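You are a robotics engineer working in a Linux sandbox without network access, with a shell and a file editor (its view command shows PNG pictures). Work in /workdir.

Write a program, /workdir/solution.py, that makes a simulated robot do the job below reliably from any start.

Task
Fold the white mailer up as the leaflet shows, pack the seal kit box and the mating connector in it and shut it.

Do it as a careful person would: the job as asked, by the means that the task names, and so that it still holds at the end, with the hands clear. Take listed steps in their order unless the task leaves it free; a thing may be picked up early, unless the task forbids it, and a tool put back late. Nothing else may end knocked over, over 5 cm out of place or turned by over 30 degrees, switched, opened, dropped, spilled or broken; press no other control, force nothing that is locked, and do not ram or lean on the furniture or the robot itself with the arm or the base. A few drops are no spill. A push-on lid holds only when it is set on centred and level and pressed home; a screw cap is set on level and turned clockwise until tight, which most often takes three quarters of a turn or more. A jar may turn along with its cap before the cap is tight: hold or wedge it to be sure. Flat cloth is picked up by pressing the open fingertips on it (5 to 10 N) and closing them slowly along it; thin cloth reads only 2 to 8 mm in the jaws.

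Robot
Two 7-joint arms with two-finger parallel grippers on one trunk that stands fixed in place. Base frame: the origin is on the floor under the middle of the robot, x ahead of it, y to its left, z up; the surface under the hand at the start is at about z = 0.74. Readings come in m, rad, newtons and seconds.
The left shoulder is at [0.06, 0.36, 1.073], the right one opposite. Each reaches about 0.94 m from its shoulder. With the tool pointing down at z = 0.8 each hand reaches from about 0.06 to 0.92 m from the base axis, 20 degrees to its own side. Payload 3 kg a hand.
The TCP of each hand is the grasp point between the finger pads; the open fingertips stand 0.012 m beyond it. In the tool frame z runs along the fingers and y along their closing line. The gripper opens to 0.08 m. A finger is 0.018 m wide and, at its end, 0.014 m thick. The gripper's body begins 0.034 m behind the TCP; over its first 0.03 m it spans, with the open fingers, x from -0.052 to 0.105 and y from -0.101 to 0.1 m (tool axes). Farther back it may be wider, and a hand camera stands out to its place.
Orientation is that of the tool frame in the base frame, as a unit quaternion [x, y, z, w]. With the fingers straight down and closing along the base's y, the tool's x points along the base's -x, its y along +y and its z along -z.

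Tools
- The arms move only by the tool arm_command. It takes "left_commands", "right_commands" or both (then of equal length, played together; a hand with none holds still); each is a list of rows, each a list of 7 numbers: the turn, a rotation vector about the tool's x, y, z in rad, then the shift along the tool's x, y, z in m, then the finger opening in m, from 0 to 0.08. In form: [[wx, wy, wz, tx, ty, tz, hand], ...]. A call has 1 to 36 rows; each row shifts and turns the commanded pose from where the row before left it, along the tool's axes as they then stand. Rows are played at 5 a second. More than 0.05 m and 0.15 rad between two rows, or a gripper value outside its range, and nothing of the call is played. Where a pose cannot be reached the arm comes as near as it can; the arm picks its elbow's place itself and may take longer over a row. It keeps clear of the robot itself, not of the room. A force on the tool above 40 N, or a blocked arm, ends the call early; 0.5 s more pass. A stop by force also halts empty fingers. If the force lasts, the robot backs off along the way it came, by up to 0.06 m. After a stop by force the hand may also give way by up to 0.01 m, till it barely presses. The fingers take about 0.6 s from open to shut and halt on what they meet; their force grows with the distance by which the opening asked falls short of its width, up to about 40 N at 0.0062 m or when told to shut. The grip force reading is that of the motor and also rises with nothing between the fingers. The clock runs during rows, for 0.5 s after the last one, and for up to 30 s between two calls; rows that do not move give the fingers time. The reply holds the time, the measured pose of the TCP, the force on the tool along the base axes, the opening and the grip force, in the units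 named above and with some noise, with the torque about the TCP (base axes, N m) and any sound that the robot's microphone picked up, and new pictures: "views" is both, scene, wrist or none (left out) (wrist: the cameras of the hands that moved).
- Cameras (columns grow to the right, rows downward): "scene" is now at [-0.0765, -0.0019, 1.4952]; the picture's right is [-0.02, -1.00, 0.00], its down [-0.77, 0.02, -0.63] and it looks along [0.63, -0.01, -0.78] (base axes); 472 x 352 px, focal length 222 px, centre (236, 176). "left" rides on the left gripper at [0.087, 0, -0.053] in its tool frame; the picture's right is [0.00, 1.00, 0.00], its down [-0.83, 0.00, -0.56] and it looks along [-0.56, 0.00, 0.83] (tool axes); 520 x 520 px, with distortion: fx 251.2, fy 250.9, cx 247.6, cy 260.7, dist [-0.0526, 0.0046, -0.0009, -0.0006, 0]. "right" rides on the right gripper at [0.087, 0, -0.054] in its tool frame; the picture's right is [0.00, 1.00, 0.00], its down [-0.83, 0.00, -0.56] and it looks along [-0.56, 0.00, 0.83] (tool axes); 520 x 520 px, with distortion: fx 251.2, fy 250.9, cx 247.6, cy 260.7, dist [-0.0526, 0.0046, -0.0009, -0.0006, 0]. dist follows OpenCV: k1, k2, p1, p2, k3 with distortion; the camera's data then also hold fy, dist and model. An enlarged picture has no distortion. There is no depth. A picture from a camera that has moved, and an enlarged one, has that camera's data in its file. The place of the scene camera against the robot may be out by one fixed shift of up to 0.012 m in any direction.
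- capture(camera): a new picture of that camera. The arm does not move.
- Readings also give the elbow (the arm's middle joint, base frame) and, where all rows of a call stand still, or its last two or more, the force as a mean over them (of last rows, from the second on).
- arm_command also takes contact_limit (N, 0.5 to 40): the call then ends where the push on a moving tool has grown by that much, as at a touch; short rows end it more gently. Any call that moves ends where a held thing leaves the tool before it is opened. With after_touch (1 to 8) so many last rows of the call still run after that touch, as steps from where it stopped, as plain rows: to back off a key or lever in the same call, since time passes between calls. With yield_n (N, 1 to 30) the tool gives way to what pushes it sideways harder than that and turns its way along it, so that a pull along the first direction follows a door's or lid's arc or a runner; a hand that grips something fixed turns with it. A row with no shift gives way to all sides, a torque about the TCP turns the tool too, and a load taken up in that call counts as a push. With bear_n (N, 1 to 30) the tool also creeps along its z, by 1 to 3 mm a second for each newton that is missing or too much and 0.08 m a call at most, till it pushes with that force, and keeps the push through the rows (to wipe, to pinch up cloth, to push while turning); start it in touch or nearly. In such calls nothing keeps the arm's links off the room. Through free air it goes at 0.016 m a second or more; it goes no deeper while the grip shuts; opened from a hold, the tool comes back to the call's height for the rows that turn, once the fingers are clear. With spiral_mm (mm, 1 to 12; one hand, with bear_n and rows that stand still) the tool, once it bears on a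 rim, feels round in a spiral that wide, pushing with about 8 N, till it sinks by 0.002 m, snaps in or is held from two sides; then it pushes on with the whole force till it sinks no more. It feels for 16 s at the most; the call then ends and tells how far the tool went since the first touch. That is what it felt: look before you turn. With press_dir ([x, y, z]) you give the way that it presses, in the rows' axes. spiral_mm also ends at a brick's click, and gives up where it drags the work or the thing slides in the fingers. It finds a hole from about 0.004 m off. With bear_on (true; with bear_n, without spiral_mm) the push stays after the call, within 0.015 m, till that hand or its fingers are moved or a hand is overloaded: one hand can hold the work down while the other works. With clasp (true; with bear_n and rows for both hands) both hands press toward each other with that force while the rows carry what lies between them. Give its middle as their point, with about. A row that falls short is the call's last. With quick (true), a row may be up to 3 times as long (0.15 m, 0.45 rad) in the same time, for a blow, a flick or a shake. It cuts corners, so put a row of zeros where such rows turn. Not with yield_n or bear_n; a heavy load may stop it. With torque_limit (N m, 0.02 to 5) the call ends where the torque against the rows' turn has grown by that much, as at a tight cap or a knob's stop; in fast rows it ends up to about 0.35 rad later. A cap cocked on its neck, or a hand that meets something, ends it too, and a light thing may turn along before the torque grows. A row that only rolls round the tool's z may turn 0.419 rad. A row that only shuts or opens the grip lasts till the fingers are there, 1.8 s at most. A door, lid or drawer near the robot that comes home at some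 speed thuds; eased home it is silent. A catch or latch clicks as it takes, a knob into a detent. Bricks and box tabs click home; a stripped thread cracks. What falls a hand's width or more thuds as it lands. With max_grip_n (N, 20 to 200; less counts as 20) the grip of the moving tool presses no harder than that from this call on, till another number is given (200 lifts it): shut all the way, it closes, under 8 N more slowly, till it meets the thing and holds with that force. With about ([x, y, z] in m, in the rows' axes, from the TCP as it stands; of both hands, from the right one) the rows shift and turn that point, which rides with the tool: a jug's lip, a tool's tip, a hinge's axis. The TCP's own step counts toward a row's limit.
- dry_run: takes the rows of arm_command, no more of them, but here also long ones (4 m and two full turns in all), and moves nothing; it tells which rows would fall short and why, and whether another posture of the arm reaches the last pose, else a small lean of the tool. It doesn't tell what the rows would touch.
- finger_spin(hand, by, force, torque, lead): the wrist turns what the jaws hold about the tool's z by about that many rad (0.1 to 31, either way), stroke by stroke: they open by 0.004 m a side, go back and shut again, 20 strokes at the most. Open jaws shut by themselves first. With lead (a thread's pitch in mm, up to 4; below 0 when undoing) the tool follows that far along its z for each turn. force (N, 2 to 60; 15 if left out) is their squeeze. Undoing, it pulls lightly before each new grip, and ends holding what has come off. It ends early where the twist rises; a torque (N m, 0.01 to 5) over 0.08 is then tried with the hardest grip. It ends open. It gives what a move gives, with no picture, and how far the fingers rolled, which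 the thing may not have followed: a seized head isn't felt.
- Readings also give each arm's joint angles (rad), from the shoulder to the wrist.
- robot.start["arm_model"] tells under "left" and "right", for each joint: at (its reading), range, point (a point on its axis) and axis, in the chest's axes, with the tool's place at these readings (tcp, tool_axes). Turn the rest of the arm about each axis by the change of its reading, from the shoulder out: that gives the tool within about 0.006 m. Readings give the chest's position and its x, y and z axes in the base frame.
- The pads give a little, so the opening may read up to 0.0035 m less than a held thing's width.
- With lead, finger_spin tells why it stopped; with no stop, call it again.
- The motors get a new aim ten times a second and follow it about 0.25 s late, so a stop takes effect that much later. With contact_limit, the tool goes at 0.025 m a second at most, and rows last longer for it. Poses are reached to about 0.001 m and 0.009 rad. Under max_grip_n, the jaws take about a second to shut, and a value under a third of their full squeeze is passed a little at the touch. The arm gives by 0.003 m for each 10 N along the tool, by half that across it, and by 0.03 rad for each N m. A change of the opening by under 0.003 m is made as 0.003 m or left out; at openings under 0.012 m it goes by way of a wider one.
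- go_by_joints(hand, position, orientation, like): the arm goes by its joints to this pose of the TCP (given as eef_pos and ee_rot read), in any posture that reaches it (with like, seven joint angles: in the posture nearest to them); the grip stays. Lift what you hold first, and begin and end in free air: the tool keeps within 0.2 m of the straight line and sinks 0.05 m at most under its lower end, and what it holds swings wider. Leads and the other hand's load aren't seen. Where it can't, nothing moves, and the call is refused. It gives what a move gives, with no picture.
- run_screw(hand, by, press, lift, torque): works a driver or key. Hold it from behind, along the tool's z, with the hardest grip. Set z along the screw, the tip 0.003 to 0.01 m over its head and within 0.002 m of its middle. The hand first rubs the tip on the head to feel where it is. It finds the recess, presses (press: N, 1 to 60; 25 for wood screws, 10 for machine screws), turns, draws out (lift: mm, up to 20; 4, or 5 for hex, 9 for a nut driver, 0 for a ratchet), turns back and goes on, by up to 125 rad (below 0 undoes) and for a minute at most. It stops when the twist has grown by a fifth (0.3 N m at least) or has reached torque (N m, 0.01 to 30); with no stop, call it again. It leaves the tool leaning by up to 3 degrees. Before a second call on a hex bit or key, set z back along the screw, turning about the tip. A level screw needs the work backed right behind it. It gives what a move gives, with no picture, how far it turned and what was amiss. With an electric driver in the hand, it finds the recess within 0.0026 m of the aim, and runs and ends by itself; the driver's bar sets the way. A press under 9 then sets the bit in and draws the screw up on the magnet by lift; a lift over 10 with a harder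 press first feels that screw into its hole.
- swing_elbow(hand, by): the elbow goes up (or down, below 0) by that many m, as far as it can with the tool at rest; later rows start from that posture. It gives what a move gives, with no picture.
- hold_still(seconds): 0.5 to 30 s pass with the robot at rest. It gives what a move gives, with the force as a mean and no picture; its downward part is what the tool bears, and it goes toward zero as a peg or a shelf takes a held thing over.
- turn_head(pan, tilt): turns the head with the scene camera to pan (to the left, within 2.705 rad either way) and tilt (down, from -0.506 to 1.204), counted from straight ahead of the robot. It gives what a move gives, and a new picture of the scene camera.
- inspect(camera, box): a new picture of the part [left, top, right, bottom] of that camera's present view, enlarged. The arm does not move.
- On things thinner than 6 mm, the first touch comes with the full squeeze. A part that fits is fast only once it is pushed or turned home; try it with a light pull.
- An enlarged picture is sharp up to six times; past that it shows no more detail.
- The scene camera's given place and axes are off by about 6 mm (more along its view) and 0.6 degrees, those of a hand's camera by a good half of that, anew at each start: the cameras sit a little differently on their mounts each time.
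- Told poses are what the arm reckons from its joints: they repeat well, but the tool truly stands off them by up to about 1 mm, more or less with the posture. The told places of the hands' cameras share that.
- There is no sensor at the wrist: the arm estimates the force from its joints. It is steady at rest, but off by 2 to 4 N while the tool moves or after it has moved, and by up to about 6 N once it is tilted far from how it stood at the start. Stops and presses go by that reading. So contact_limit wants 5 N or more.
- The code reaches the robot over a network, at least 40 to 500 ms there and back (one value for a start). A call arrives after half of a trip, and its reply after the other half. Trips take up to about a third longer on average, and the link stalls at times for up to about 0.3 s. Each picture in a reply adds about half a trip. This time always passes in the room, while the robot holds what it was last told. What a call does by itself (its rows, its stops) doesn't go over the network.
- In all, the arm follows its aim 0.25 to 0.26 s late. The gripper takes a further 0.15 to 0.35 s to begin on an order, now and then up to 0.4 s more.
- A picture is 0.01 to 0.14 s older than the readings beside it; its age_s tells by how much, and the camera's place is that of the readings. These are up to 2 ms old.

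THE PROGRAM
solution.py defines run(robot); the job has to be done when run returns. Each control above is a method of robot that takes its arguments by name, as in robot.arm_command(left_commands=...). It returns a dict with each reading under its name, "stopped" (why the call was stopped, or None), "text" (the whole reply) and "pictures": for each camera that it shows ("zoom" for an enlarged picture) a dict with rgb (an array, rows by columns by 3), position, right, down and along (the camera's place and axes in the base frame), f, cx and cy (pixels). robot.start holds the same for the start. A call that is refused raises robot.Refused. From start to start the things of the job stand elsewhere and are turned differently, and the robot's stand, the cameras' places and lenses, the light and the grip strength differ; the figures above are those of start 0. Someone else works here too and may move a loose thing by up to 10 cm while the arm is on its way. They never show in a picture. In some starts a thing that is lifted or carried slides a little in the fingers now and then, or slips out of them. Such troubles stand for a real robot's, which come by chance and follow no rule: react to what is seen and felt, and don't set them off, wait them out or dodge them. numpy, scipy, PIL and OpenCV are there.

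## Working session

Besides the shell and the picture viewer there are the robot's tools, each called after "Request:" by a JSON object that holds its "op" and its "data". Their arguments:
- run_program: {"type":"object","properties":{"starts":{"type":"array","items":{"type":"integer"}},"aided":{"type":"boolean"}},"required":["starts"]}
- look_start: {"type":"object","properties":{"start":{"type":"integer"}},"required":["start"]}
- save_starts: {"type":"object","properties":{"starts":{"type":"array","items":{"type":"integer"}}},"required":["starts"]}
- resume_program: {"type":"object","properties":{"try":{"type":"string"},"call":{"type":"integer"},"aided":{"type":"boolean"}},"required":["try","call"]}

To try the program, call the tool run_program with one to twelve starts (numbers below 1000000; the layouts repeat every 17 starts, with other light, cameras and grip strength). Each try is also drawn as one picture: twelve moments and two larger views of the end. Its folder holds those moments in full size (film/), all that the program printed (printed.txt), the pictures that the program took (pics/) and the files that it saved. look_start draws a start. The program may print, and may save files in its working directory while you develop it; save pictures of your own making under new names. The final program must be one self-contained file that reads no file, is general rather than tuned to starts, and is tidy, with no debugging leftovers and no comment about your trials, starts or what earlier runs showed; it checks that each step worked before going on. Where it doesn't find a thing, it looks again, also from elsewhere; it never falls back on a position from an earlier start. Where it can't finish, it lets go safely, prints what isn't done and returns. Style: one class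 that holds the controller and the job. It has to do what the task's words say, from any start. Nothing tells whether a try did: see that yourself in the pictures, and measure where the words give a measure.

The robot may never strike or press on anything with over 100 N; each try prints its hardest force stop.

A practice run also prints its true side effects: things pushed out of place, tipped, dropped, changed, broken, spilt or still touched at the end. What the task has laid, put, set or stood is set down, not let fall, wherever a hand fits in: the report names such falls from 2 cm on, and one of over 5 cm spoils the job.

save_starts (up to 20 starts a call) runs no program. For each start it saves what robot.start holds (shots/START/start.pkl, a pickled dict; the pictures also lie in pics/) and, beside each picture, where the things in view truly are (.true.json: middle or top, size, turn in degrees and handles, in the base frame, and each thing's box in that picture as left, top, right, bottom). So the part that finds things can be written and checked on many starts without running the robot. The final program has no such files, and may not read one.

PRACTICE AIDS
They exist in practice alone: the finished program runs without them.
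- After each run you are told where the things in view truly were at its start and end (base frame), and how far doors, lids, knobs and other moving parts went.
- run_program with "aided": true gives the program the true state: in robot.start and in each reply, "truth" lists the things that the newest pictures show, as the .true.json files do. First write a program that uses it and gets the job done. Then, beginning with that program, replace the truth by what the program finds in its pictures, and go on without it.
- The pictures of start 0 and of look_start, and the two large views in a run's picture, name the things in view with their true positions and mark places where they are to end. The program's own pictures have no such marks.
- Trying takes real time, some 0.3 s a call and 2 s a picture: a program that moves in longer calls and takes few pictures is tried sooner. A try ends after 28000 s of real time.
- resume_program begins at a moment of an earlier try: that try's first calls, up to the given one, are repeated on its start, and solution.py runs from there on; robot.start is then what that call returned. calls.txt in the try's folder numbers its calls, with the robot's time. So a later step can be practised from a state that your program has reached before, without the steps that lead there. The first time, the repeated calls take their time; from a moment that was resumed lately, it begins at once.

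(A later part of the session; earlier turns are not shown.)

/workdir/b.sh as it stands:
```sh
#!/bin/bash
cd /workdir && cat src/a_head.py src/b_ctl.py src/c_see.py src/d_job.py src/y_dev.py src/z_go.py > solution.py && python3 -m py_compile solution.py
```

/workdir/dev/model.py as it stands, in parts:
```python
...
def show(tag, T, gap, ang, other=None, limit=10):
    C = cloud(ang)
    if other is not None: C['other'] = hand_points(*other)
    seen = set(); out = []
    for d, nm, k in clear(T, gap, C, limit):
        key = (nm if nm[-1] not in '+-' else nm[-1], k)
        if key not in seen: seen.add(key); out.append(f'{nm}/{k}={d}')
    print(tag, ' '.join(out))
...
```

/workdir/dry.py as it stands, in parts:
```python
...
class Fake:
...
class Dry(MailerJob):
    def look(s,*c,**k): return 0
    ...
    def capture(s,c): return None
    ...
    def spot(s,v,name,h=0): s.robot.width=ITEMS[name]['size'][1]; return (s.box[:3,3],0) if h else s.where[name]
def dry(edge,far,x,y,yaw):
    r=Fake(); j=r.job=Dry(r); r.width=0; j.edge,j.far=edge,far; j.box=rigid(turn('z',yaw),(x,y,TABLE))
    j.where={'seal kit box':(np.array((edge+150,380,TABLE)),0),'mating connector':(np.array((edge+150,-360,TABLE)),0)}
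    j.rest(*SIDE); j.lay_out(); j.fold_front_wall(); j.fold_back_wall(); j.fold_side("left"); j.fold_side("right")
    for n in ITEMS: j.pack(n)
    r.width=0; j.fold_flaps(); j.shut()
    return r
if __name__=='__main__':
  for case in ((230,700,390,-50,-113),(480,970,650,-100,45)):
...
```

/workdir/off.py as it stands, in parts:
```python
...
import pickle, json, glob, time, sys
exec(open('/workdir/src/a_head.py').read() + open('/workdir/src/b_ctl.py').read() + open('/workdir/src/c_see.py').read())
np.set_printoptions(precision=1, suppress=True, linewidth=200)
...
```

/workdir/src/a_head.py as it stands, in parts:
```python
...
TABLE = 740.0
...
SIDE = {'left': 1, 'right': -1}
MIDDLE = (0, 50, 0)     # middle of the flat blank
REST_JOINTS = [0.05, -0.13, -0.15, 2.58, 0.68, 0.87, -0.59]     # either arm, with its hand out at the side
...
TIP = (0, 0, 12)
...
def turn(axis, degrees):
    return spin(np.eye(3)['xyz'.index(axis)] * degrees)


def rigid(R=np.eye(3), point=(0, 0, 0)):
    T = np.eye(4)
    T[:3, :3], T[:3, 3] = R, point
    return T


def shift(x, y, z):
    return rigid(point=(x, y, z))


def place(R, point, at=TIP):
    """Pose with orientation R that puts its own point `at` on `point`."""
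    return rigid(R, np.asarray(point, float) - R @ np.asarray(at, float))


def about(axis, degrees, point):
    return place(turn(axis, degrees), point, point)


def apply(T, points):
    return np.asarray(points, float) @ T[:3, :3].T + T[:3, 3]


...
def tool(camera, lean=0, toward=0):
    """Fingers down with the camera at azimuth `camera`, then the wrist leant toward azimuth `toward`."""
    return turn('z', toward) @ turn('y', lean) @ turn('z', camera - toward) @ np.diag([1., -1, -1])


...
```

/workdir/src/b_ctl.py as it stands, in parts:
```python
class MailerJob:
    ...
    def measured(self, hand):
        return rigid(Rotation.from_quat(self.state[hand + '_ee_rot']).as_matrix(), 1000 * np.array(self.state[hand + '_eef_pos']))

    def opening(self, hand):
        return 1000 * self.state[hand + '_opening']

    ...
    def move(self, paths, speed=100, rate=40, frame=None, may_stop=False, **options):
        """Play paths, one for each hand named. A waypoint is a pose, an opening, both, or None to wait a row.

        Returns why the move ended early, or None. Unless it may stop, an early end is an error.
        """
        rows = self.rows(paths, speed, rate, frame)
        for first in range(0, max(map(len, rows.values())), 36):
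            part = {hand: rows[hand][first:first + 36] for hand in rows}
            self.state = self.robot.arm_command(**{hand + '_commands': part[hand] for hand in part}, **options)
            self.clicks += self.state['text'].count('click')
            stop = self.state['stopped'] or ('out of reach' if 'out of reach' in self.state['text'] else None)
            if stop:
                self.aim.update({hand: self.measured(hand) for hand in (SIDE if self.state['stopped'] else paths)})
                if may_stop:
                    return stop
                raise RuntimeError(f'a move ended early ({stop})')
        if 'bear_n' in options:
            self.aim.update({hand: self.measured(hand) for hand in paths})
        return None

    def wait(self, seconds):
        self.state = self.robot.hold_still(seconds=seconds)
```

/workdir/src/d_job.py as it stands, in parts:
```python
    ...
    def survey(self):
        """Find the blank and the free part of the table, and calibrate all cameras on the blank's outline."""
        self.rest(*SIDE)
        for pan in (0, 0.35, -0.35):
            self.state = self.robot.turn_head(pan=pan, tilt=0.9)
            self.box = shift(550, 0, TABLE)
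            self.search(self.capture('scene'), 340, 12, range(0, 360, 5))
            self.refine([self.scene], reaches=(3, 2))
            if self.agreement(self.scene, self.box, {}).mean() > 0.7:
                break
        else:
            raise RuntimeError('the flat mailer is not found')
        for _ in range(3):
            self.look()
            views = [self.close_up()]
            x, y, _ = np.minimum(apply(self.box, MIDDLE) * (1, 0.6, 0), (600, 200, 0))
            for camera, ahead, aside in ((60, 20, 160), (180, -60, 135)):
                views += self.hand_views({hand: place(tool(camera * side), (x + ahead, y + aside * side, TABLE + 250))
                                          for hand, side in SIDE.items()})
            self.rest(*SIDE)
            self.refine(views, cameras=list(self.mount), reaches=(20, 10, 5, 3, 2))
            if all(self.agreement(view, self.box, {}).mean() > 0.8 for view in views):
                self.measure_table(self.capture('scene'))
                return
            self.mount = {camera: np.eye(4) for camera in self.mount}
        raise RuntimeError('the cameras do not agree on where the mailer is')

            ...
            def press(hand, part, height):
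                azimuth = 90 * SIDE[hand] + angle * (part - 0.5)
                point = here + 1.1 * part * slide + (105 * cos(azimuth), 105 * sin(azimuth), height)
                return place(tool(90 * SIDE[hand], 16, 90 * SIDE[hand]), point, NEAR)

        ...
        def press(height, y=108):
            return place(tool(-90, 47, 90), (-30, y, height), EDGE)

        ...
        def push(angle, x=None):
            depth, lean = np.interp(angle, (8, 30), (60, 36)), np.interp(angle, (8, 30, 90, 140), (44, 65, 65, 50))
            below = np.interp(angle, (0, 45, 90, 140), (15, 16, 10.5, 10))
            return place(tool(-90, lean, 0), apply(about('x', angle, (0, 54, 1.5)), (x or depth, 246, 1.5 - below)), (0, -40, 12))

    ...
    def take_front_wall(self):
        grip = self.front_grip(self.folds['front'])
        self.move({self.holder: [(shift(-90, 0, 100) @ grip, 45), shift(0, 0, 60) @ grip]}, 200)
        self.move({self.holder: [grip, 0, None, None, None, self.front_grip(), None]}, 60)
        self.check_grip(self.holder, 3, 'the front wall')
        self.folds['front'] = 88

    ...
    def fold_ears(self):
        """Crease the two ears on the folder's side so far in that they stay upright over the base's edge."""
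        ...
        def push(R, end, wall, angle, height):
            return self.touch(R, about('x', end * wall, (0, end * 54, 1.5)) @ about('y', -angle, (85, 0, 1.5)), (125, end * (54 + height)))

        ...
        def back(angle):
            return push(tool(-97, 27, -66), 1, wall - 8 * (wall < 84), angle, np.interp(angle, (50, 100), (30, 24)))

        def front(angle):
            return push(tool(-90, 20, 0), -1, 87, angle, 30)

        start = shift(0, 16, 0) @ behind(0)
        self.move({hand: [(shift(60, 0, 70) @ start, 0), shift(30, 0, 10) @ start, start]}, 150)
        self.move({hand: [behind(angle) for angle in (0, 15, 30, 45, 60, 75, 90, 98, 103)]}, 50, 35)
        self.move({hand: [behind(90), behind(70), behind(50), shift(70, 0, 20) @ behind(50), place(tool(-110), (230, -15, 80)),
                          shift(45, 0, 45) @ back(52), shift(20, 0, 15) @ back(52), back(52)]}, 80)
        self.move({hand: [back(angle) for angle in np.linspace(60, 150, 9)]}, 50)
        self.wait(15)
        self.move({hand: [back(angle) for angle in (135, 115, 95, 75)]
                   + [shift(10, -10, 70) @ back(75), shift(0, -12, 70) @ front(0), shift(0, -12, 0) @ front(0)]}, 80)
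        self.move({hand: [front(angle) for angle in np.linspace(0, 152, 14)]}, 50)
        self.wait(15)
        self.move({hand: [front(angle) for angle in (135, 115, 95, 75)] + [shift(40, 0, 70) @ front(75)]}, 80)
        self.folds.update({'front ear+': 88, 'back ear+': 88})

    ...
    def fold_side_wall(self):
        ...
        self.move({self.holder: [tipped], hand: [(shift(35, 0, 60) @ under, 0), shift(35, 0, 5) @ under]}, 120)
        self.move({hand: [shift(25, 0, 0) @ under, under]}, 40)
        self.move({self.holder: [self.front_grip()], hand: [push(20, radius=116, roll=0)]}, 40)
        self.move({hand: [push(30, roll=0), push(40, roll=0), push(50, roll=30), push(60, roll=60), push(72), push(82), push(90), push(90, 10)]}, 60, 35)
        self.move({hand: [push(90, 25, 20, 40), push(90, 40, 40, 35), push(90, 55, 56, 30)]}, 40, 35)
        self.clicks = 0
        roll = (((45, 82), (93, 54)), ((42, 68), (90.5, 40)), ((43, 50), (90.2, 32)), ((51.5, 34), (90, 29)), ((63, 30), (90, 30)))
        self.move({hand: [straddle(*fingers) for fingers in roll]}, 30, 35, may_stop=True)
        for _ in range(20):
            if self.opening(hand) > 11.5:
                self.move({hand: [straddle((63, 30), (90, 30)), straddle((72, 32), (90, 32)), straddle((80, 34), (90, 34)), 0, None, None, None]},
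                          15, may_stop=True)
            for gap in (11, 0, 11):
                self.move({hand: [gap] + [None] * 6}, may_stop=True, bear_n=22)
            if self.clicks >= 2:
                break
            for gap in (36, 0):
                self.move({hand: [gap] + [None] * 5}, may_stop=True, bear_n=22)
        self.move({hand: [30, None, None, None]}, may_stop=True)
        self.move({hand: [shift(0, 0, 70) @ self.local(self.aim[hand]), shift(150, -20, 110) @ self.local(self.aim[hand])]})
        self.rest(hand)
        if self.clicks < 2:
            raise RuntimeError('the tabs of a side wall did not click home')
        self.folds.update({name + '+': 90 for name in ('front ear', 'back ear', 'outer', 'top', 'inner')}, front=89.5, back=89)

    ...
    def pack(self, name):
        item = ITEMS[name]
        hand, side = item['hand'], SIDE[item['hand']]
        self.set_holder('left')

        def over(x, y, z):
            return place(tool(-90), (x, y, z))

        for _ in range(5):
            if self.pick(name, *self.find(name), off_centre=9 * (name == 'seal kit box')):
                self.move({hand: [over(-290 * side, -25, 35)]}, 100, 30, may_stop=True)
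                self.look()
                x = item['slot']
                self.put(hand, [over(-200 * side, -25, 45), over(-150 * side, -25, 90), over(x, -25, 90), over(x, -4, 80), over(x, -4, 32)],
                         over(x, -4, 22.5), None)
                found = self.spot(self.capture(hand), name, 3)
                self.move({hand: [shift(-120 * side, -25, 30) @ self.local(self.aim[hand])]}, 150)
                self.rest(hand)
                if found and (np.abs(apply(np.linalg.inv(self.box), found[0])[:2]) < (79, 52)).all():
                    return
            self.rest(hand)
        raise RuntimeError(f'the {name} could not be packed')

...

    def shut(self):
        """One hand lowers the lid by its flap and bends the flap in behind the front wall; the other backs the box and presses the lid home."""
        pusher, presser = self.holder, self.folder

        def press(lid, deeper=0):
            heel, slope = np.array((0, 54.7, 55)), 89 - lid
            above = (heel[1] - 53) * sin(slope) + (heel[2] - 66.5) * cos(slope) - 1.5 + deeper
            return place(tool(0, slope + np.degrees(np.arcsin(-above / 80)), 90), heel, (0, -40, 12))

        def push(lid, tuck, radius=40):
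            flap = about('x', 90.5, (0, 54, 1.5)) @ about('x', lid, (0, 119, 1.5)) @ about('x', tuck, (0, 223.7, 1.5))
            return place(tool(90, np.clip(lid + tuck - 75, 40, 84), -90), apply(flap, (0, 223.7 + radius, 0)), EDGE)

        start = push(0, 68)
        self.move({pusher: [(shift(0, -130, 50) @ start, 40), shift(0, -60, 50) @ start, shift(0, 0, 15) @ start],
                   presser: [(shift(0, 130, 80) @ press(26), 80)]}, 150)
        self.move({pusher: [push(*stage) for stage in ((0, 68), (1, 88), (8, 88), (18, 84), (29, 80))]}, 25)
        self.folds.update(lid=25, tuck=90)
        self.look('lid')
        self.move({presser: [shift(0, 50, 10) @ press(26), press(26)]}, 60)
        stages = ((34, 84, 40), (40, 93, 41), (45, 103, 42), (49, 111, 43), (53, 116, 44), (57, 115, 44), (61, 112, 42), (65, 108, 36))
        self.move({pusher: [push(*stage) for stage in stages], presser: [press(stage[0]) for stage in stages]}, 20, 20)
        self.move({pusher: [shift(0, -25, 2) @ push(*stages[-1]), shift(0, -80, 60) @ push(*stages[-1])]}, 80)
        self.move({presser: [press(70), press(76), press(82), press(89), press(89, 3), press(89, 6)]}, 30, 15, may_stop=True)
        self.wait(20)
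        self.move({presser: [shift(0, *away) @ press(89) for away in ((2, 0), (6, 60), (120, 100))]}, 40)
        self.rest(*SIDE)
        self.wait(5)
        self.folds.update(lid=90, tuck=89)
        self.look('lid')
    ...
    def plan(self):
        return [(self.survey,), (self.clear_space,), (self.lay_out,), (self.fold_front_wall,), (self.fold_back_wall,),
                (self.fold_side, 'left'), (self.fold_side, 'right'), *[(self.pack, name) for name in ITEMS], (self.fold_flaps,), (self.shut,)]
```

View /workdir/pics/a.png

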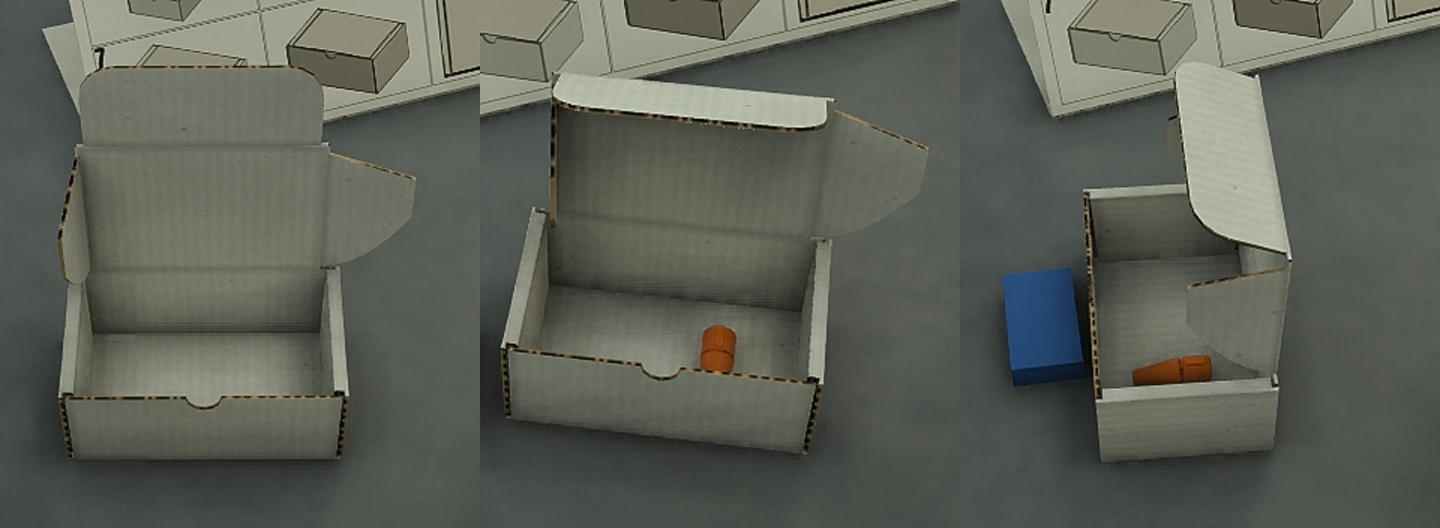

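```bash
cd /workdir && python3 - <<'E'
p='src/d_job.py'; s=open(p).read()
s=s.replace("""angle, np.interp(angle, (50, 100), (30, 24)))""","angle, 25)")
s=s.replace("""shift(45, 0, 45) @ back(52), shift(20, 0, 15) @ back(52), back(52)]}, 80)
        self.move({hand: [back(angle) for angle in np.linspace(60, 150, 9)]}, 50)""","""shift(70, 2, 40) @ back(90), shift(45, 4, 6) @ back(90)]}, 80)
        self.move({hand: [shift(20, 3, 4) @ back(90)] + [back(angle) for angle in range(90, 151, 10)]}, 50)""")
s=s.replace("""[back(angle) for angle in (135, 115, 95, 75)]
                   + [shift(10, -10, 70) @ back(75), shift(0, -12, 70) @ front(0),""","""[back(angle) for angle in (135, 115, 95)]
                   + [shift(14, 0, 0) @ back(90), shift(25, -8, 70) @ back(90), shift(0, -12, 70) @ front(0),""")
old=s[s.index("            for gap in (11, 0, 11):"):s.index("        self.move({hand: [30, None, None, None]}, may_stop=True)")]
new='''            latched = self.clicks >= 2
            for gap in (11, 0, 11) if latched or not cycle else (36, 0, 11, 0, 11):
                self.move({hand: [gap] + [None] * 6}, may_stop=True, bear_n=22)
            if latched:
                break
'''
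s=s.replace(old,new).replace("        for _ in range(20):\n            if self.opening(hand) > 11.5:","        for cycle in range(20):\n            if self.opening(hand) > 13:")
# lid
old=s[s.index("    def shut(self):"):s.index("        def press(lid, deeper=0):")]
new='''    def lower_lid(self):
        """Press on the ridge between lid and flap and take it forward, so that the lid stays a third of the way down."""
        def ridge(lid, above):
            top = apply(about('x', 90.5, (0, 54, 1.5)) @ about('x', lid, (0, 119, 1.5)), (0, 223.7 + above, 1.5))
            return place(tool(90), top + (0, 0, 1.5))

        lid = self.folds['lid']
        self.move({self.holder: [(ridge(lid, 70), 40), ridge(lid, 25)]}, 150)
        self.move({self.holder: [ridge(angle, -3.5) for angle in np.linspace(lid, 56, 9)]}, 35)
        self.wait(5)
        self.move({self.holder: [ridge(angle, 1) for angle in (50, 40, 30)] + [ridge(25, 50), shift(0, -150, 0) @ ridge(25, 50)]}, 60)
        self.folds['lid'] = 30
        self.look('lid')
        if self.folds['lid'] < 22:
            raise RuntimeError('the lid did not come down')

    def shut(self):
        """One hand bends the flap in behind the front wall; the other backs the box and presses the lid home."""
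        pusher, presser, rest = self.holder, self.folder, self.folds['lid']

'''
s=s.replace(old,new)
old=s[s.index("        start = push(0, 68)"):s.index("        self.move({pusher: [push(*stage) for stage in stages]")]
new='''        start = push(rest, 60)
        self.move({pusher: [(shift(0, -90, 40) @ start, 40), shift(0, -20, 20) @ start], presser: [(shift(0, 130, 80) @ press(rest), 80)]}, 150)
        self.move({pusher: [start], presser: [shift(0, 50, 10) @ press(rest - 3), shift(0, 4, 0) @ press(rest - 3)]}, 60)
        stages = [(rest, 72, 40)] + [stage for stage in ((29, 80, 40), (34, 84, 40), (40, 93, 41), (45, 103, 42), (49, 111, 43), (53, 116, 44),
                                                         (57, 115, 44), (61, 112, 42), (65, 108, 36)) if stage[0] > rest + 1]
'''
s=s.replace(old,new).replace("(self.fold_flaps,), (self.shut,)]","(self.fold_flaps,), (self.lower_lid,), (self.shut,)]")
old=s[s.index("                found = self.spot(self.capture(hand), name, 3)"):s.index("                if found and (np.abs(apply")]
s=s.replace(old,old+"                self.look()\n")
open(p,'w').write(s)
p='src/b_ctl.py'; s=open(p).read()
s=s.replace("self.aim.update({hand: self.measured(hand) for hand in paths})\n        return None","self.aim.update({hand: self.measured(hand) @ shift(0, 0, options['bear_n'] / STIFFNESS) for hand in paths})\n        return None")
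open(p,'w').write(s)
p='src/a_head.py'; s=open(p).read()
s=s.replace("MIDDLE = (0, 50, 0)","STIFFNESS = 2.45        # of an arm along its tool, N for each mm\nMIDDLE = (0, 50, 0)")
open(p,'w').write(s)
E
sed -i 's/j.fold_flaps(); j.shut()/j.fold_flaps(); j.folds["lid"]=0; j.lower_lid(); j.shut()/' dry.py
cat > t.py <<'E'
exec(open('dry.py').read().split("if __name__")[0])
for wall in (90,80):
    r=Fake(); j=r.job=Dry(r); r.width=0; j.edge,j.far=230,900; j.box=rigid(turn('z',-90),(520,20,TABLE)); j.folds=dict(front=80,back=wall)
    j.rest(*SIDE); j.take_front_wall(); r.log=[]; j.fold_ears()
    lines=sorted({l[1] for l in r.log}); inv=np.linalg.inv(j.box)
    for fn,ln,P,g,hands,box,folds in r.log:
        if ln in lines[2:5]: M.show(str(lines.index(ln))+str(apply(inv@P['right'],TIP).round()),inv@P['right'],0,dict(fw=88,bw=wall if wall>85 else 74,rbe=179),(inv@P['left'],3),limit=7)
E
python3 t.py | grep = 
```

```text
2[92. 14. 37.] body/rlw=4.7 body/rfe=5.7
2[121.  32.  37.] cam/rlw=5.1
3[102.  14.  26.] brk/rfe=6.4
3[93. 12. 26.] brk/rfe=6.3
3[87. 11. 26.] brk/fw=5.8 brk/rfe=6.3
3[80. 11. 26.] brk/fw=4.5 brk/rfe=5.7
3[72. 12. 26.] brk/fw=2.8 brk/rfe=4.8
3[65. 16. 26.] brk/fw=1.7
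3[58. 20. 26.] brk/fw=-0.2
4[69. 14. 26.] brk/fw=2.3 brk/rfe=6.1
4[83. 11. 26.] brk/fw=5.2 brk/rfe=6.1
4[98. 13. 26.] brk/rfe=6.4
2[92. 16. 40.] body/rlw=1.2
3[64. 27. 37.] cam/fw=4.8 brk/fw=6.6
3[57. 32. 35.] cam/fw=0.6 brk/fw=3.1
4[67. 25. 37.] cam/fw=6.7
```

```bash
cd /workdir && sed -i 's/wall - 8 \* (wall < 84), angle, 25)/wall - 8 * (wall < 84), angle, 26)/' src/d_job.py && printf 'def steps(j):\n    j.play()\n' > src/z_go.py && ./b.sh && timeout 300 python3 dry.py | grep -E "time|lower|shut"
```

```text
Traceback (most recent call last):
  File "/workdir/dry.py", line 40, in <module>
    r=dry(*case); print(case,'time',round(r.t),'calls',r.n)
  File "/workdir/dry.py", line 34, in dry
    j.rest(*SIDE); j.lay_out(); j.fold_front_wall(); j.fold_back_wall(); j.fold_side("left"); j.fold_side("right")
                                                                         ~~~~~~~~~~~^^^^^^^^
  File "<string>", line 795, in fold_side
  File "<string>", line 781, in fold_side_wall
  File "<string>", line 528, in rest
AttributeError: 'Fake' object has no attribute 'go_by_joints'
```

Request:
{"op": "run_program", "data": {"starts": [1,2,5,6,9,14], "aided": true}}

```text
start 1: the program ran to its end; ended at 60 s after 31 calls; force stops 0; side effects: none; picture: runs/059_start1/film.png
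truly, at the start (base frame, m): white mailer middle [0.403, -0.111, 0.741], turned -113.0 degrees; seal kit box middle [0.353, 0.234, 0.749], turned -49.0 degrees; white mailer inside top [0.406, -0.113, 0.743], turned -113.0 degrees; mating connector middle [0.379, -0.422, 0.75], turned 90.0 degrees; white mailer left inner wall middle [0.479, 0.065, 0.741], turned to 0.0 degrees (shut 90.0, open 0.0); white mailer left wall top middle [0.465, 0.033, 0.741], turned to 0.0 degrees (shut 90.0, open 0.0); white mailer left outer wall middle [0.451, 0.0, 0.741], turned to -0.0 degrees (shut 90.0, open 0.0); white mailer left back ear middle [0.524, -0.045, 0.741], turned to 0.0 degrees (shut 90.0, open 0.0); white mailer left front ear middle [0.368, 0.022, 0.741], turned to -0.0 degrees (shut 90.0, open 0.0); white mailer left lid wing middle [0.6, -0.087, 0.741], turned to 0.0 degrees (shut 90.0, open 0.0); white mailer back wall middle [0.482, -0.146, 0.741], turned to -0.0 degrees (shut 90.0, open 0.0); white mailer front wall middle [0.324, -0.077, 0.741], turned to 0.0 degrees (shut 90.0, open 0.0); white mailer lid middle [0.56, -0.18, 0.741], turned to -0.0 degrees (shut 90.0, open 0.0); white mailer right back ear middle [0.438, -0.245, 0.741], turned to 0.0 degrees (shut 90.0, open 0.0); white mailer right lid wing middle [0.52, -0.272, 0.741], turned to 0.0 degrees (shut 90.0, open 0.0); white mailer right wall top middle [0.34, -0.255, 0.741], turned to 0.0 degrees (shut 90.0, open 0.0)
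truly, at the end (base frame, m): white mailer middle [0.403, -0.111, 0.741], turned -113.0 degrees; seal kit box middle [0.353, 0.234, 0.749], turned -49.0 degrees; white mailer inside top [0.406, -0.113, 0.743], turned -113.0 degrees; mating connector middle [0.379, -0.422, 0.75], turned 90.0 degrees; white mailer right lid wing middle [0.52, -0.272, 0.741], turned to 0.0 degrees (shut 90.0, open 0.0); white mailer right back ear middle [0.438, -0.245, 0.741], turned to 0.0 degrees (shut 90.0, open 0.0); white mailer right inner wall middle [0.326, -0.288, 0.741], turned to 0.0 degrees (shut 90.0, open 0.0); white mailer right wall top middle [0.34, -0.255, 0.741], turned to 0.0 degrees (shut 90.0, open 0.0); white mailer right outer wall middle [0.355, -0.222, 0.741], turned to -0.0 degrees (shut 90.0, open 0.0); white mailer lid middle [0.56, -0.18, 0.741], turned to -0.0 degrees (shut 90.0, open 0.0); white mailer back wall middle [0.482, -0.146, 0.741], turned to -0.0 degrees (shut 90.0, open 0.0); white mailer tuck flap middle [0.635, -0.212, 0.741], turned to -0.0 degrees (shut 90.0, open 0.0); white mailer right front ear middle [0.281, -0.177, 0.741], turned to -0.0 degrees (shut 90.0, open 0.0); white mailer left inner wall middle [0.479, 0.065, 0.741], turned to 0.0 degrees (shut 90.0, open 0.0); white mailer left lid wing middle [0.6, -0.087, 0.741], turned to 0.0 degrees (shut 90.0, open 0.0); white mailer left back ear middle [0.524, -0.045, 0.741], turned to 0.0 degrees (shut 90.0, open 0.0)
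truly, parts that move: white mailer left inner wall turns from 90 (shut) to 0 (open) degrees: 0 at the start, 0 to 0 on the way, 0 at the end; white mailer left wall top turns from 90 (shut) to 0 (open) degrees: 0 at the start, 0 to 0 on the way, 0 at the end; white mailer left outer wall turns from 90 (shut) to 0 (open) degrees: -0 at the start, -0 to -0 on the way, -0 at the end; white mailer left back ear turns from 90 (shut) to 0 (open) degrees: 0 at the start, 0 to 0 on the way, 0 at the end; white mailer left front ear turns from 90 (shut) to 0 (open) degrees: -0 at the start, -0 to -0 on the way, -0 at the end; white mailer left lid wing turns from 90 (shut) to 0 (open) degrees: 0 at the start, 0 to 0 on the way, 0 at the end; white mailer back wall turns from 90 (shut) to 0 (open) degrees: -0 at the start, -0 to -0 on the way, -0 at the end; white mailer front wall turns from 90 (shut) to 0 (open) degrees: 0 at the start, 0 to 0 on the way, 0 at the end

start 2: the program ran to its end; ended at 816 s after 238 calls; force stops 0; side effects: none; picture: runs/059_start2/film.png
truly, at the start (base frame, m): white mailer middle [0.671, -0.142, 0.741], turned 45.0 degrees; seal kit box middle [0.588, 0.175, 0.749], turned -178.0 degrees; white mailer inside top [0.668, -0.139, 0.743], turned 45.0 degrees; mating connector middle [0.491, -0.397, 0.75], turned -58.0 degrees; white mailer left inner wall middle [0.536, -0.279, 0.741], turned to 0.0 degrees (shut 90.0, open 0.0); white mailer left wall top middle [0.561, -0.254, 0.741], turned to 0.0 degrees (shut 90.0, open 0.0); white mailer left outer wall middle [0.586, -0.228, 0.741], turned to -0.0 degrees (shut 90.0, open 0.0); white mailer left front ear middle [0.656, -0.279, 0.741], turned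 to -0.0 degrees (shut 90.0, open 0.0); white mailer left back ear middle [0.534, -0.16, 0.741], turned to 0.0 degrees (shut 90.0, open 0.0); white mailer left lid wing middle [0.478, -0.094, 0.741], turned to 0.0 degrees (shut 90.0, open 0.0); white mailer front wall middle [0.733, -0.203, 0.741], turned to 0.0 degrees (shut 90.0, open 0.0); white mailer tuck flap middle [0.491, 0.035, 0.741], turned to -0.0 degrees (shut 90.0, open 0.0); white mailer back wall middle [0.609, -0.081, 0.741], turned to -0.0 degrees (shut 90.0, open 0.0); white mailer lid middle [0.549, -0.022, 0.741], turned to -0.0 degrees (shut 90.0, open 0.0); white mailer right lid wing middle [0.62, 0.05, 0.741], turned to 0.0 degrees (shut 90.0, open 0.0); white mailer right front ear middle [0.808, -0.124, 0.741], turned to -0.0 degrees (shut 90.0, open 0.0)
truly, at the end (base frame, m): white mailer middle [0.532, 0.003, 0.741], turned -175.0 degrees; seal kit box middle [0.551, -0.001, 0.752], turned 96.0 degrees; white mailer inside top [0.532, -0.001, 0.743], turned -175.0 degrees; white mailer front wall middle [0.527, 0.058, 0.774], turned to 89.2 degrees (shut 90.0, open 0.0); white mailer tuck flap middle [0.527, 0.055, 0.773], turned to 88.2 degrees (shut 90.0, open 0.0); white mailer back wall middle [0.536, -0.05, 0.774], turned to 91.2 degrees (shut 90.0, open 0.0); white mailer right front ear middle [0.444, 0.026, 0.773], turned to 89.5 degrees (shut 90.0, open 0.0); white mailer right wall top middle [0.447, -0.004, 0.807], turned to 89.1 degrees (shut 90.0, open 0.0); white mailer lid middle [0.532, 0.003, 0.804], turned to 91.4 degrees (shut 90.0, open 0.0); white mailer left front ear middle [0.614, 0.041, 0.773], turned to 89.5 degrees (shut 90.0, open 0.0); white mailer right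 lid wing middle [0.458, -0.004, 0.78], turned to 96.8 degrees (shut 90.0, open 0.0); white mailer right inner wall middle [0.451, -0.004, 0.775], turned to 90.3 degrees (shut 90.0, open 0.0); white mailer right outer wall middle [0.443, -0.004, 0.774], turned to 89.6 degrees (shut 90.0, open 0.0); white mailer left wall top middle [0.617, 0.011, 0.807], turned to 89.5 degrees (shut 90.0, open 0.0); white mailer left lid wing middle [0.606, 0.009, 0.78], turned to 96.1 degrees (shut 90.0, open 0.0); white mailer left inner wall middle [0.613, 0.011, 0.775], turned to 89.9 degrees (shut 90.0, open 0.0)
truly, parts that move: white mailer left inner wall turns from 90 (shut) to 0 (open) degrees: 0 at the start, 0 to 103.9 on the way, 89.9 at the end; white mailer left wall top turns from 90 (shut) to 0 (open) degrees: 0 at the start, 0 to 99.1 on the way, 89.5 at the end; white mailer left outer wall turns from 90 (shut) to 0 (open) degrees: -0 at the start, -0 to 90.4 on the way, 89.6 at the end; white mailer left front ear turns from 90 (shut) to 0 (open) degrees: -0 at the start, -0 to 151.7 on the way, 89.5 at the end; white mailer left back ear turns from 90 (shut) to 0 (open) degrees: 0 at the start, -1.2 to 149.4 on the way, 89.5 at the end; white mailer left lid wing turns from 90 (shut) to 0 (open) degrees: 0 at the start, 0 to 160.4 on the way, 96.1 at the end; white mailer front wall turns from 90 (shut) to 0 (open) degrees: 0 at the start, 0 to 130.2 on the way, 89.2 at the end; white mailer tuck flap turns from 90 (shut) to 0 (open) degrees: -0 at the start, -0 to 112.8 on the way, 88.2 at the end

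start 5: the program ran to its end; ended at 855 s after 267 calls; force stops 0; side effects: none; picture: runs/059_start5/film.png
truly, at the start (base frame, m): white mailer middle [0.663, -0.2, 0.741], turned 113.0 degrees; seal kit box middle [0.565, 0.202, 0.749], turned 138.0 degrees; white mailer inside top [0.659, -0.202, 0.743], turned 113.0 degrees; mating connector middle [0.495, -0.435, 0.75], turned -69.0 degrees; white mailer right inner wall middle [0.586, -0.024, 0.741], turned to 0.0 degrees (shut 90.0, open 0.0); white mailer right wall top middle [0.6, -0.056, 0.741], turned to 0.0 degrees (shut 90.0, open 0.0); white mailer left lid wing middle [0.546, -0.361, 0.741], turned to 0.0 degrees (shut 90.0, open 0.0); white mailer right outer wall middle [0.615, -0.089, 0.741], turned to -0.0 degrees (shut 90.0, open 0.0); white mailer right back ear middle [0.541, -0.134, 0.741], turned to 0.0 degrees (shut 90.0, open 0.0); white mailer tuck flap middle [0.431, -0.301, 0.741], turned to -0.0 degrees (shut 90.0, open 0.0); white mailer lid middle [0.505, -0.269, 0.741], turned to -0.0 degrees (shut 90.0, open 0.0); white mailer left back ear middle [0.628, -0.334, 0.741], turned to 0.0 degrees (shut 90.0, open 0.0); white mailer right lid wing middle [0.465, -0.176, 0.741], turned to 0.0 degrees (shut 90.0, open 0.0); white mailer right front ear middle [0.698, -0.067, 0.741], turned to -0.0 degrees (shut 90.0, open 0.0); white mailer back wall middle [0.583, -0.235, 0.741], turned to -0.0 degrees (shut 90.0, open 0.0); white mailer left outer wall middle [0.711, -0.311, 0.741], turned to -0.0 degrees (shut 90.0, open 0.0)
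truly, at the end (base frame, m): white mailer middle [0.531, 0.004, 0.741], turned -174.0 degrees; seal kit box middle [0.546, 0.006, 0.752], turned 95.0 degrees; white mailer inside top [0.531, 0.0, 0.743], turned -174.0 degrees; white mailer front wall middle [0.525, 0.058, 0.774], turned to 89.2 degrees (shut 90.0, open 0.0); white mailer tuck flap middle [0.526, 0.055, 0.773], turned to 88.2 degrees (shut 90.0, open 0.0); white mailer back wall middle [0.536, -0.049, 0.774], turned to 91.2 degrees (shut 90.0, open 0.0); white mailer right front ear middle [0.443, 0.026, 0.773], turned to 89.5 degrees (shut 90.0, open 0.0); white mailer right wall top middle [0.446, -0.005, 0.807], turned to 89.3 degrees (shut 90.0, open 0.0); white mailer lid middle [0.531, 0.004, 0.804], turned to 91.4 degrees (shut 90.0, open 0.0); white mailer left front ear middle [0.613, 0.043, 0.773], turned to 89.5 degrees (shut 90.0, open 0.0); white mailer right lid wing middle [0.458, -0.005, 0.78], turned to 99.0 degrees (shut 90.0, open 0.0); white mailer right inner wall middle [0.45, -0.004, 0.775], turned to 90.1 degrees (shut 90.0, open 0.0); white mailer right outer wall middle [0.443, -0.005, 0.774], turned to 89.6 degrees (shut 90.0, open 0.0); white mailer left wall top middle [0.616, 0.013, 0.807], turned to 89.8 degrees (shut 90.0, open 0.0); white mailer left lid wing middle [0.604, 0.01, 0.78], turned to 97.8 degrees (shut 90.0, open 0.0); white mailer left inner wall middle [0.612, 0.012, 0.775], turned to 89.5 degrees (shut 90.0, open 0.0)
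truly, parts that move: white mailer right inner wall turns from 90 (shut) to 0 (open) degrees: 0 at the start, 0 to 120.5 on the way, 90.1 at the end; white mailer right wall top turns from 90 (shut) to 0 (open) degrees: 0 at the start, 0 to 90.6 on the way, 89.3 at the end; white mailer left lid wing turns from 90 (shut) to 0 (open) degrees: 0 at the start, 0 to 163.2 on the way, 97.8 at the end; white mailer right outer wall turns from 90 (shut) to 0 (open) degrees: -0 at the start, -0 to 90.4 on the way, 89.6 at the end; white mailer right back ear turns from 90 (shut) to 0 (open) degrees: 0 at the start, -1.3 to 149.7 on the way, 89.5 at the end; white mailer tuck flap turns from 90 (shut) to 0 (open) degrees: -0 at the start, -0 to 114.4 on the way, 88.2 at the end; white mailer lid turns from 90 (shut) to 0 (open) degrees: -0 at the start, -4.8 to 91.4 on the way, 91.4 at the end; white mailer left back ear turns from 90 (shut) to 0 (open) degrees: 0 at the start, -5.2 to 148.9 on the way, 89.5 at the end

start 6: the program ran to its end; ended at 880 s after 259 calls; force stops 1, the hardest at 40 N; side effects: none; picture: runs/059_start6/film.png
truly, at the start (base frame, m): white mailer middle [0.38, -0.089, 0.741], turned -73.0 degrees; seal kit box middle [0.575, 0.149, 0.749], turned 179.0 degrees; white mailer inside top [0.384, -0.088, 0.743], turned -73.0 degrees; mating connector middle [0.647, -0.219, 0.75], turned -79.0 degrees; white mailer left lid wing middle [0.514, 0.059, 0.741], turned to 0.0 degrees (shut 90.0, open 0.0); white mailer right inner wall middle [0.437, -0.272, 0.741], turned to 0.0 degrees (shut 90.0, open 0.0); white mailer left back ear middle [0.429, 0.041, 0.741], turned to 0.0 degrees (shut 90.0, open 0.0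); white mailer right wall top middle [0.427, -0.238, 0.741], turned to 0.0 degrees (shut 90.0, open 0.0); white mailer right outer wall middle [0.416, -0.204, 0.741], turned to -0.0 degrees (shut 90.0, open 0.0); white mailer right back ear middle [0.494, -0.167, 0.741], turned to 0.0 degrees (shut 90.0, open 0.0); white mailer lid middle [0.544, -0.037, 0.741], turned to -0.0 degrees (shut 90.0, open 0.0); white mailer tuck flap middle [0.621, -0.013, 0.741], turned to -0.0 degrees (shut 90.0, open 0.0); white mailer back wall middle [0.463, -0.063, 0.741], turned to -0.0 degrees (shut 90.0, open 0.0); white mailer right lid wing middle [0.574, -0.134, 0.741], turned to 0.0 degrees (shut 90.0, open 0.0); white mailer left wall top middle [0.333, 0.061, 0.741], turned to 0.0 degrees (shut 90.0, open 0.0); white mailer left outer wall middle [0.344, 0.027, 0.741], turned to -0.0 degrees (shut 90.0, open 0.0)
truly, at the end (base frame, m): white mailer middle [0.511, 0.002, 0.741], turned -173.0 degrees; seal kit box middle [0.528, -0.001, 0.752], turned 96.0 degrees; white mailer inside top [0.511, -0.002, 0.743], turned -173.0 degrees; white mailer front wall middle [0.504, 0.056, 0.774], turned to 89.2 degrees (shut 90.0, open 0.0); white mailer tuck flap middle [0.504, 0.053, 0.773], turned to 88.3 degrees (shut 90.0, open 0.0); white mailer back wall middle [0.517, -0.051, 0.774], turned to 91.2 degrees (shut 90.0, open 0.0); white mailer left front ear middle [0.591, 0.042, 0.773], turned to 89.5 degrees (shut 90.0, open 0.0); white mailer right wall top middle [0.426, -0.009, 0.807], turned to 88.1 degrees (shut 90.0, open 0.0); white mailer right front ear middle [0.423, 0.021, 0.773], turned to 89.5 degrees (shut 90.0, open 0.0); white mailer lid middle [0.511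, 0.001, 0.804], turned to 91.4 degrees (shut 90.0, open 0.0); white mailer right lid wing middle [0.437, -0.009, 0.78], turned to 97.2 degrees (shut 90.0, open 0.0); white mailer left wall top middle [0.595, 0.012, 0.807], turned to 90.2 degrees (shut 90.0, open 0.0); white mailer right inner wall middle [0.43, -0.008, 0.775], turned to 91.2 degrees (shut 90.0, open 0.0); white mailer right outer wall middle [0.423, -0.009, 0.774], turned to 89.6 degrees (shut 90.0, open 0.0); white mailer left lid wing middle [0.585, 0.009, 0.78], turned to 96.3 degrees (shut 90.0, open 0.0); white mailer left inner wall middle [0.592, 0.011, 0.775], turned to 89.2 degrees (shut 90.0, open 0.0)
truly, parts that move: white mailer left lid wing turns from 90 (shut) to 0 (open) degrees: 0 at the start, 0 to 160.8 on the way, 96.3 at the end; white mailer right inner wall turns from 90 (shut) to 0 (open) degrees: 0 at the start, 0 to 121.1 on the way, 91.2 at the end; white mailer left back ear turns from 90 (shut) to 0 (open) degrees: 0 at the start, -1.3 to 148.9 on the way, 89.5 at the end; white mailer right wall top turns from 90 (shut) to 0 (open) degrees: 0 at the start, -0.3 to 89.5 on the way, 88.1 at the end; white mailer right outer wall turns from 90 (shut) to 0 (open) degrees: -0 at the start, -0 to 90.4 on the way, 89.6 at the end; white mailer right back ear turns from 90 (shut) to 0 (open) degrees: 0 at the start, -5.3 to 144.4 on the way, 89.5 at the end; white mailer lid turns from 90 (shut) to 0 (open) degrees: -0 at the start, -4.4 to 91.4 on the way, 91.4 at the end; white mailer tuck flap turns from 90 (shut) to 0 (open) degrees: -0 at the start, -0 to 114.1 on the way, 88.3 at the end

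start 9: the program ran to its end; ended at 153 s after 77 calls; force stops 0; side effects: spares box back is still touched; spares box left back ear is still touched; picture: runs/059_start9/film.png
truly, at the start (base frame, m): white mailer middle [0.559, -0.041, 0.741], turned 156.0 degrees; seal kit box middle [0.507, 0.239, 0.749], turned -98.0 degrees; white mailer inside top [0.558, -0.045, 0.743], turned 156.0 degrees; mating connector middle [0.665, -0.336, 0.75], turned 25.0 degrees; white mailer left lid wing middle [0.582, -0.239, 0.741], turned to 0.0 degrees (shut 90.0, open 0.0); white mailer tuck flap middle [0.456, -0.272, 0.741], turned to -0.0 degrees (shut 90.0, open 0.0); white mailer right front ear middle [0.495, 0.081, 0.741], turned to -0.0 degrees (shut 90.0, open 0.0); white mailer lid middle [0.489, -0.198, 0.741], turned to -0.0 degrees (shut 90.0, open 0.0); white mailer left back ear middle [0.624, -0.163, 0.741], turned to 0.0 degrees (shut 90.0, open 0.0); white mailer front wall middle [0.594, 0.038, 0.741], turned to 0.0 degrees (shut 90.0, open 0.0); white mailer right outer wall middle [0.449, 0.008, 0.741], turned to -0.0 degrees (shut 90.0, open 0.0); white mailer right wall top middle [0.416, 0.023, 0.741], turned to 0.0 degrees (shut 90.0, open 0.0); white mailer back wall middle [0.524, -0.12, 0.741], turned to -0.0 degrees (shut 90.0, open 0.0); white mailer right inner wall middle [0.384, 0.037, 0.741], turned to 0.0 degrees (shut 90.0, open 0.0); white mailer right lid wing middle [0.397, -0.156, 0.741], turned to 0.0 degrees (shut 90.0, open 0.0); white mailer left outer wall middle [0.67, -0.09, 0.741], turned to -0.0 degrees (shut 90.0, open 0.0)
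truly, at the end (base frame, m): white mailer middle [0.482, 0.077, 0.745], turned 176.0 degrees; seal kit box middle [0.496, 0.422, 0.749], turned 0.0 degrees; white mailer inside top [0.481, 0.073, 0.746], turned 176.0 degrees; mating connector middle [0.503, -0.408, 0.75], turned -90.0 degrees; white mailer back wall middle [0.475, -0.009, 0.741], turned to 3.6 degrees (shut 90.0, open 0.0); white mailer left back ear middle [0.583, -0.016, 0.742], turned to 0.1 degrees (shut 90.0, open 0.0); white mailer lid middle [0.468, -0.094, 0.742], turned to 0.1 degrees (shut 90.0, open 0.0); white mailer front wall middle [0.488, 0.163, 0.751], turned to 0.4 degrees (shut 90.0, open 0.0); white mailer left lid wing middle [0.569, -0.102, 0.742], turned to 0.1 degrees (shut 90.0, open 0.0); white mailer left front ear middle [0.597, 0.153, 0.751], turned to 0.0 degrees (shut 90.0, open 0.0); white mailer left outer wall middle [0.602, 0.067, 0.745], turned to 0.9 degrees (shut 90.0, open 0.0); white mailer right back ear middle [0.366, 0.001, 0.742], turned to 0.1 degrees (shut 90.0, open 0.0); white mailer right lid wing middle [0.368, -0.086, 0.742], turned to 0.0 degrees (shut 90.0, open 0.0); white mailer tuck flap middle [0.462, -0.175, 0.742], turned to 0.0 degrees (shut 90.0, open 0.0); white mailer left wall top middle [0.638, 0.065, 0.746], turned to -0.0 degrees (shut 90.0, open 0.0); white mailer right front ear middle [0.38, 0.17, 0.751], turned to -0.0 degrees (shut 90.0, open 0.0)
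truly, parts that move: white mailer left lid wing turns from 90 (shut) to 0 (open) degrees: 0 at the start, 0 to 0.1 on the way, 0.1 at the end; white mailer tuck flap turns from 90 (shut) to 0 (open) degrees: -0 at the start, -0 to -0 on the way, 0 at the end; white mailer right front ear turns from 90 (shut) to 0 (open) degrees: -0 at the start, -0 to -0 on the way, -0 at the end; white mailer lid turns from 90 (shut) to 0 (open) degrees: -0 at the start, -0 to 0.3 on the way, 0.1 at the end; white mailer left back ear turns from 90 (shut) to 0 (open) degrees: 0 at the start, 0 to 0.1 on the way, 0.1 at the end; white mailer front wall turns from 90 (shut) to 0 (open) degrees: 0 at the start, -0.6 to 5.9 on the way, 0.4 at the end; white mailer right outer wall turns from 90 (shut) to 0 (open) degrees: -0 at the start, -0 to -0 on the way, 0 at the end; white mailer right wall top turns from 90 (shut) to 0 (open) degrees: 0 at the start, 0 to 0 on the way, -0 at the end

start 14: the program ran to its end; ended at 790 s after 248 calls; force stops 0; side effects: none; picture: runs/059_start14/film.png
truly, at the start (base frame, m): white mailer middle [0.563, 0.154, 0.741], turned 143.0 degrees; seal kit box middle [0.54, 0.385, 0.749], turned -152.0 degrees; white mailer inside top [0.56, 0.151, 0.743], turned 143.0 degrees; mating connector middle [0.61, -0.215, 0.75], turned 144.0 degrees; white mailer left lid wing middle [0.539, -0.044, 0.741], turned to 0.0 degrees (shut 90.0, open 0.0); white mailer left back ear middle [0.598, 0.02, 0.741], turned to 0.0 degrees (shut 90.0, open 0.0); white mailer lid middle [0.459, 0.017, 0.741], turned to -0.0 degrees (shut 90.0, open 0.0); white mailer tuck flap middle [0.409, -0.047, 0.741], turned to -0.0 degrees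 (shut 90.0, open 0.0); white mailer back wall middle [0.51, 0.085, 0.741], turned to -0.0 degrees (shut 90.0, open 0.0); white mailer right front ear middle [0.528, 0.287, 0.741], turned to -0.0 degrees (shut 90.0, open 0.0); white mailer left outer wall middle [0.659, 0.08, 0.741], turned to -0.0 degrees (shut 90.0, open 0.0); white mailer left wall top middle [0.687, 0.059, 0.741], turned to 0.0 degrees (shut 90.0, open 0.0); white mailer left inner wall middle [0.715, 0.037, 0.741], turned to 0.0 degrees (shut 90.0, open 0.0); white mailer right lid wing middle [0.378, 0.079, 0.741], turned to 0.0 degrees (shut 90.0, open 0.0); white mailer front wall middle [0.615, 0.222, 0.741], turned to 0.0 degrees (shut 90.0, open 0.0); white mailer right outer wall middle [0.467, 0.227, 0.741], turned to -0.0 degrees (shut 90.0, open 0.0)
truly, at the end (base frame, m): white mailer middle [0.509, -0.002, 0.741], turned -176.0 degrees; seal kit box middle [0.528, 0.0, 0.752], turned 94.0 degrees; white mailer inside top [0.509, -0.006, 0.743], turned -176.0 degrees; white mailer back wall middle [0.513, -0.055, 0.774], turned to 91.1 degrees (shut 90.0, open 0.0); white mailer front wall middle [0.505, 0.052, 0.774], turned to 89.2 degrees (shut 90.0, open 0.0); white mailer tuck flap middle [0.505, 0.049, 0.773], turned to 88.2 degrees (shut 90.0, open 0.0); white mailer right back ear middle [0.426, -0.038, 0.772], turned to 89.5 degrees (shut 90.0, open 0.0); white mailer right wall top middle [0.424, -0.009, 0.807], turned to 89.2 degrees (shut 90.0, open 0.0); white mailer lid middle [0.509, -0.002, 0.804], turned to 91.4 degrees (shut 90.0, open 0.0); white mailer right front ear middle [0.422, 0.022, 0.773], turned to 89.5 degrees (shut 90.0, open 0.0); white mailer left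 front ear middle [0.591, 0.035, 0.773], turned to 89.5 degrees (shut 90.0, open 0.0); white mailer right lid wing middle [0.435, -0.009, 0.78], turned to 96.0 degrees (shut 90.0, open 0.0); white mailer right inner wall middle [0.428, -0.009, 0.775], turned to 90.2 degrees (shut 90.0, open 0.0); white mailer right outer wall middle [0.421, -0.009, 0.774], turned to 89.6 degrees (shut 90.0, open 0.0); white mailer left wall top middle [0.594, 0.005, 0.807], turned to 90.2 degrees (shut 90.0, open 0.0); white mailer left lid wing middle [0.586, 0.003, 0.78], turned to 89.3 degrees (shut 90.0, open 0.0)
truly, parts that move: white mailer left lid wing turns from 90 (shut) to 0 (open) degrees: 0 at the start, 0 to 149.3 on the way, 89.3 at the end; white mailer left back ear turns from 90 (shut) to 0 (open) degrees: 0 at the start, -5.2 to 148.8 on the way, 89.5 at the end; white mailer lid turns from 90 (shut) to 0 (open) degrees: -0 at the start, -3.7 to 91.4 on the way, 91.4 at the end; white mailer tuck flap turns from 90 (shut) to 0 (open) degrees: -0 at the start, -0 to 111.3 on the way, 88.2 at the end; white mailer back wall turns from 90 (shut) to 0 (open) degrees: -0 at the start, -0 to 138.2 on the way, 91.1 at the end; white mailer right front ear turns from 90 (shut) to 0 (open) degrees: -0 at the start, -0 to 151.2 on the way, 89.5 at the end; white mailer left outer wall turns from 90 (shut) to 0 (open) degrees: -0 at the start, -0 to 90.4 on the way, 89.6 at the end; white mailer left wall top turns from 90 (shut) to 0 (open) degrees: 0 at the start, -0.3 to 99 on the way, 90.2 at the end
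```

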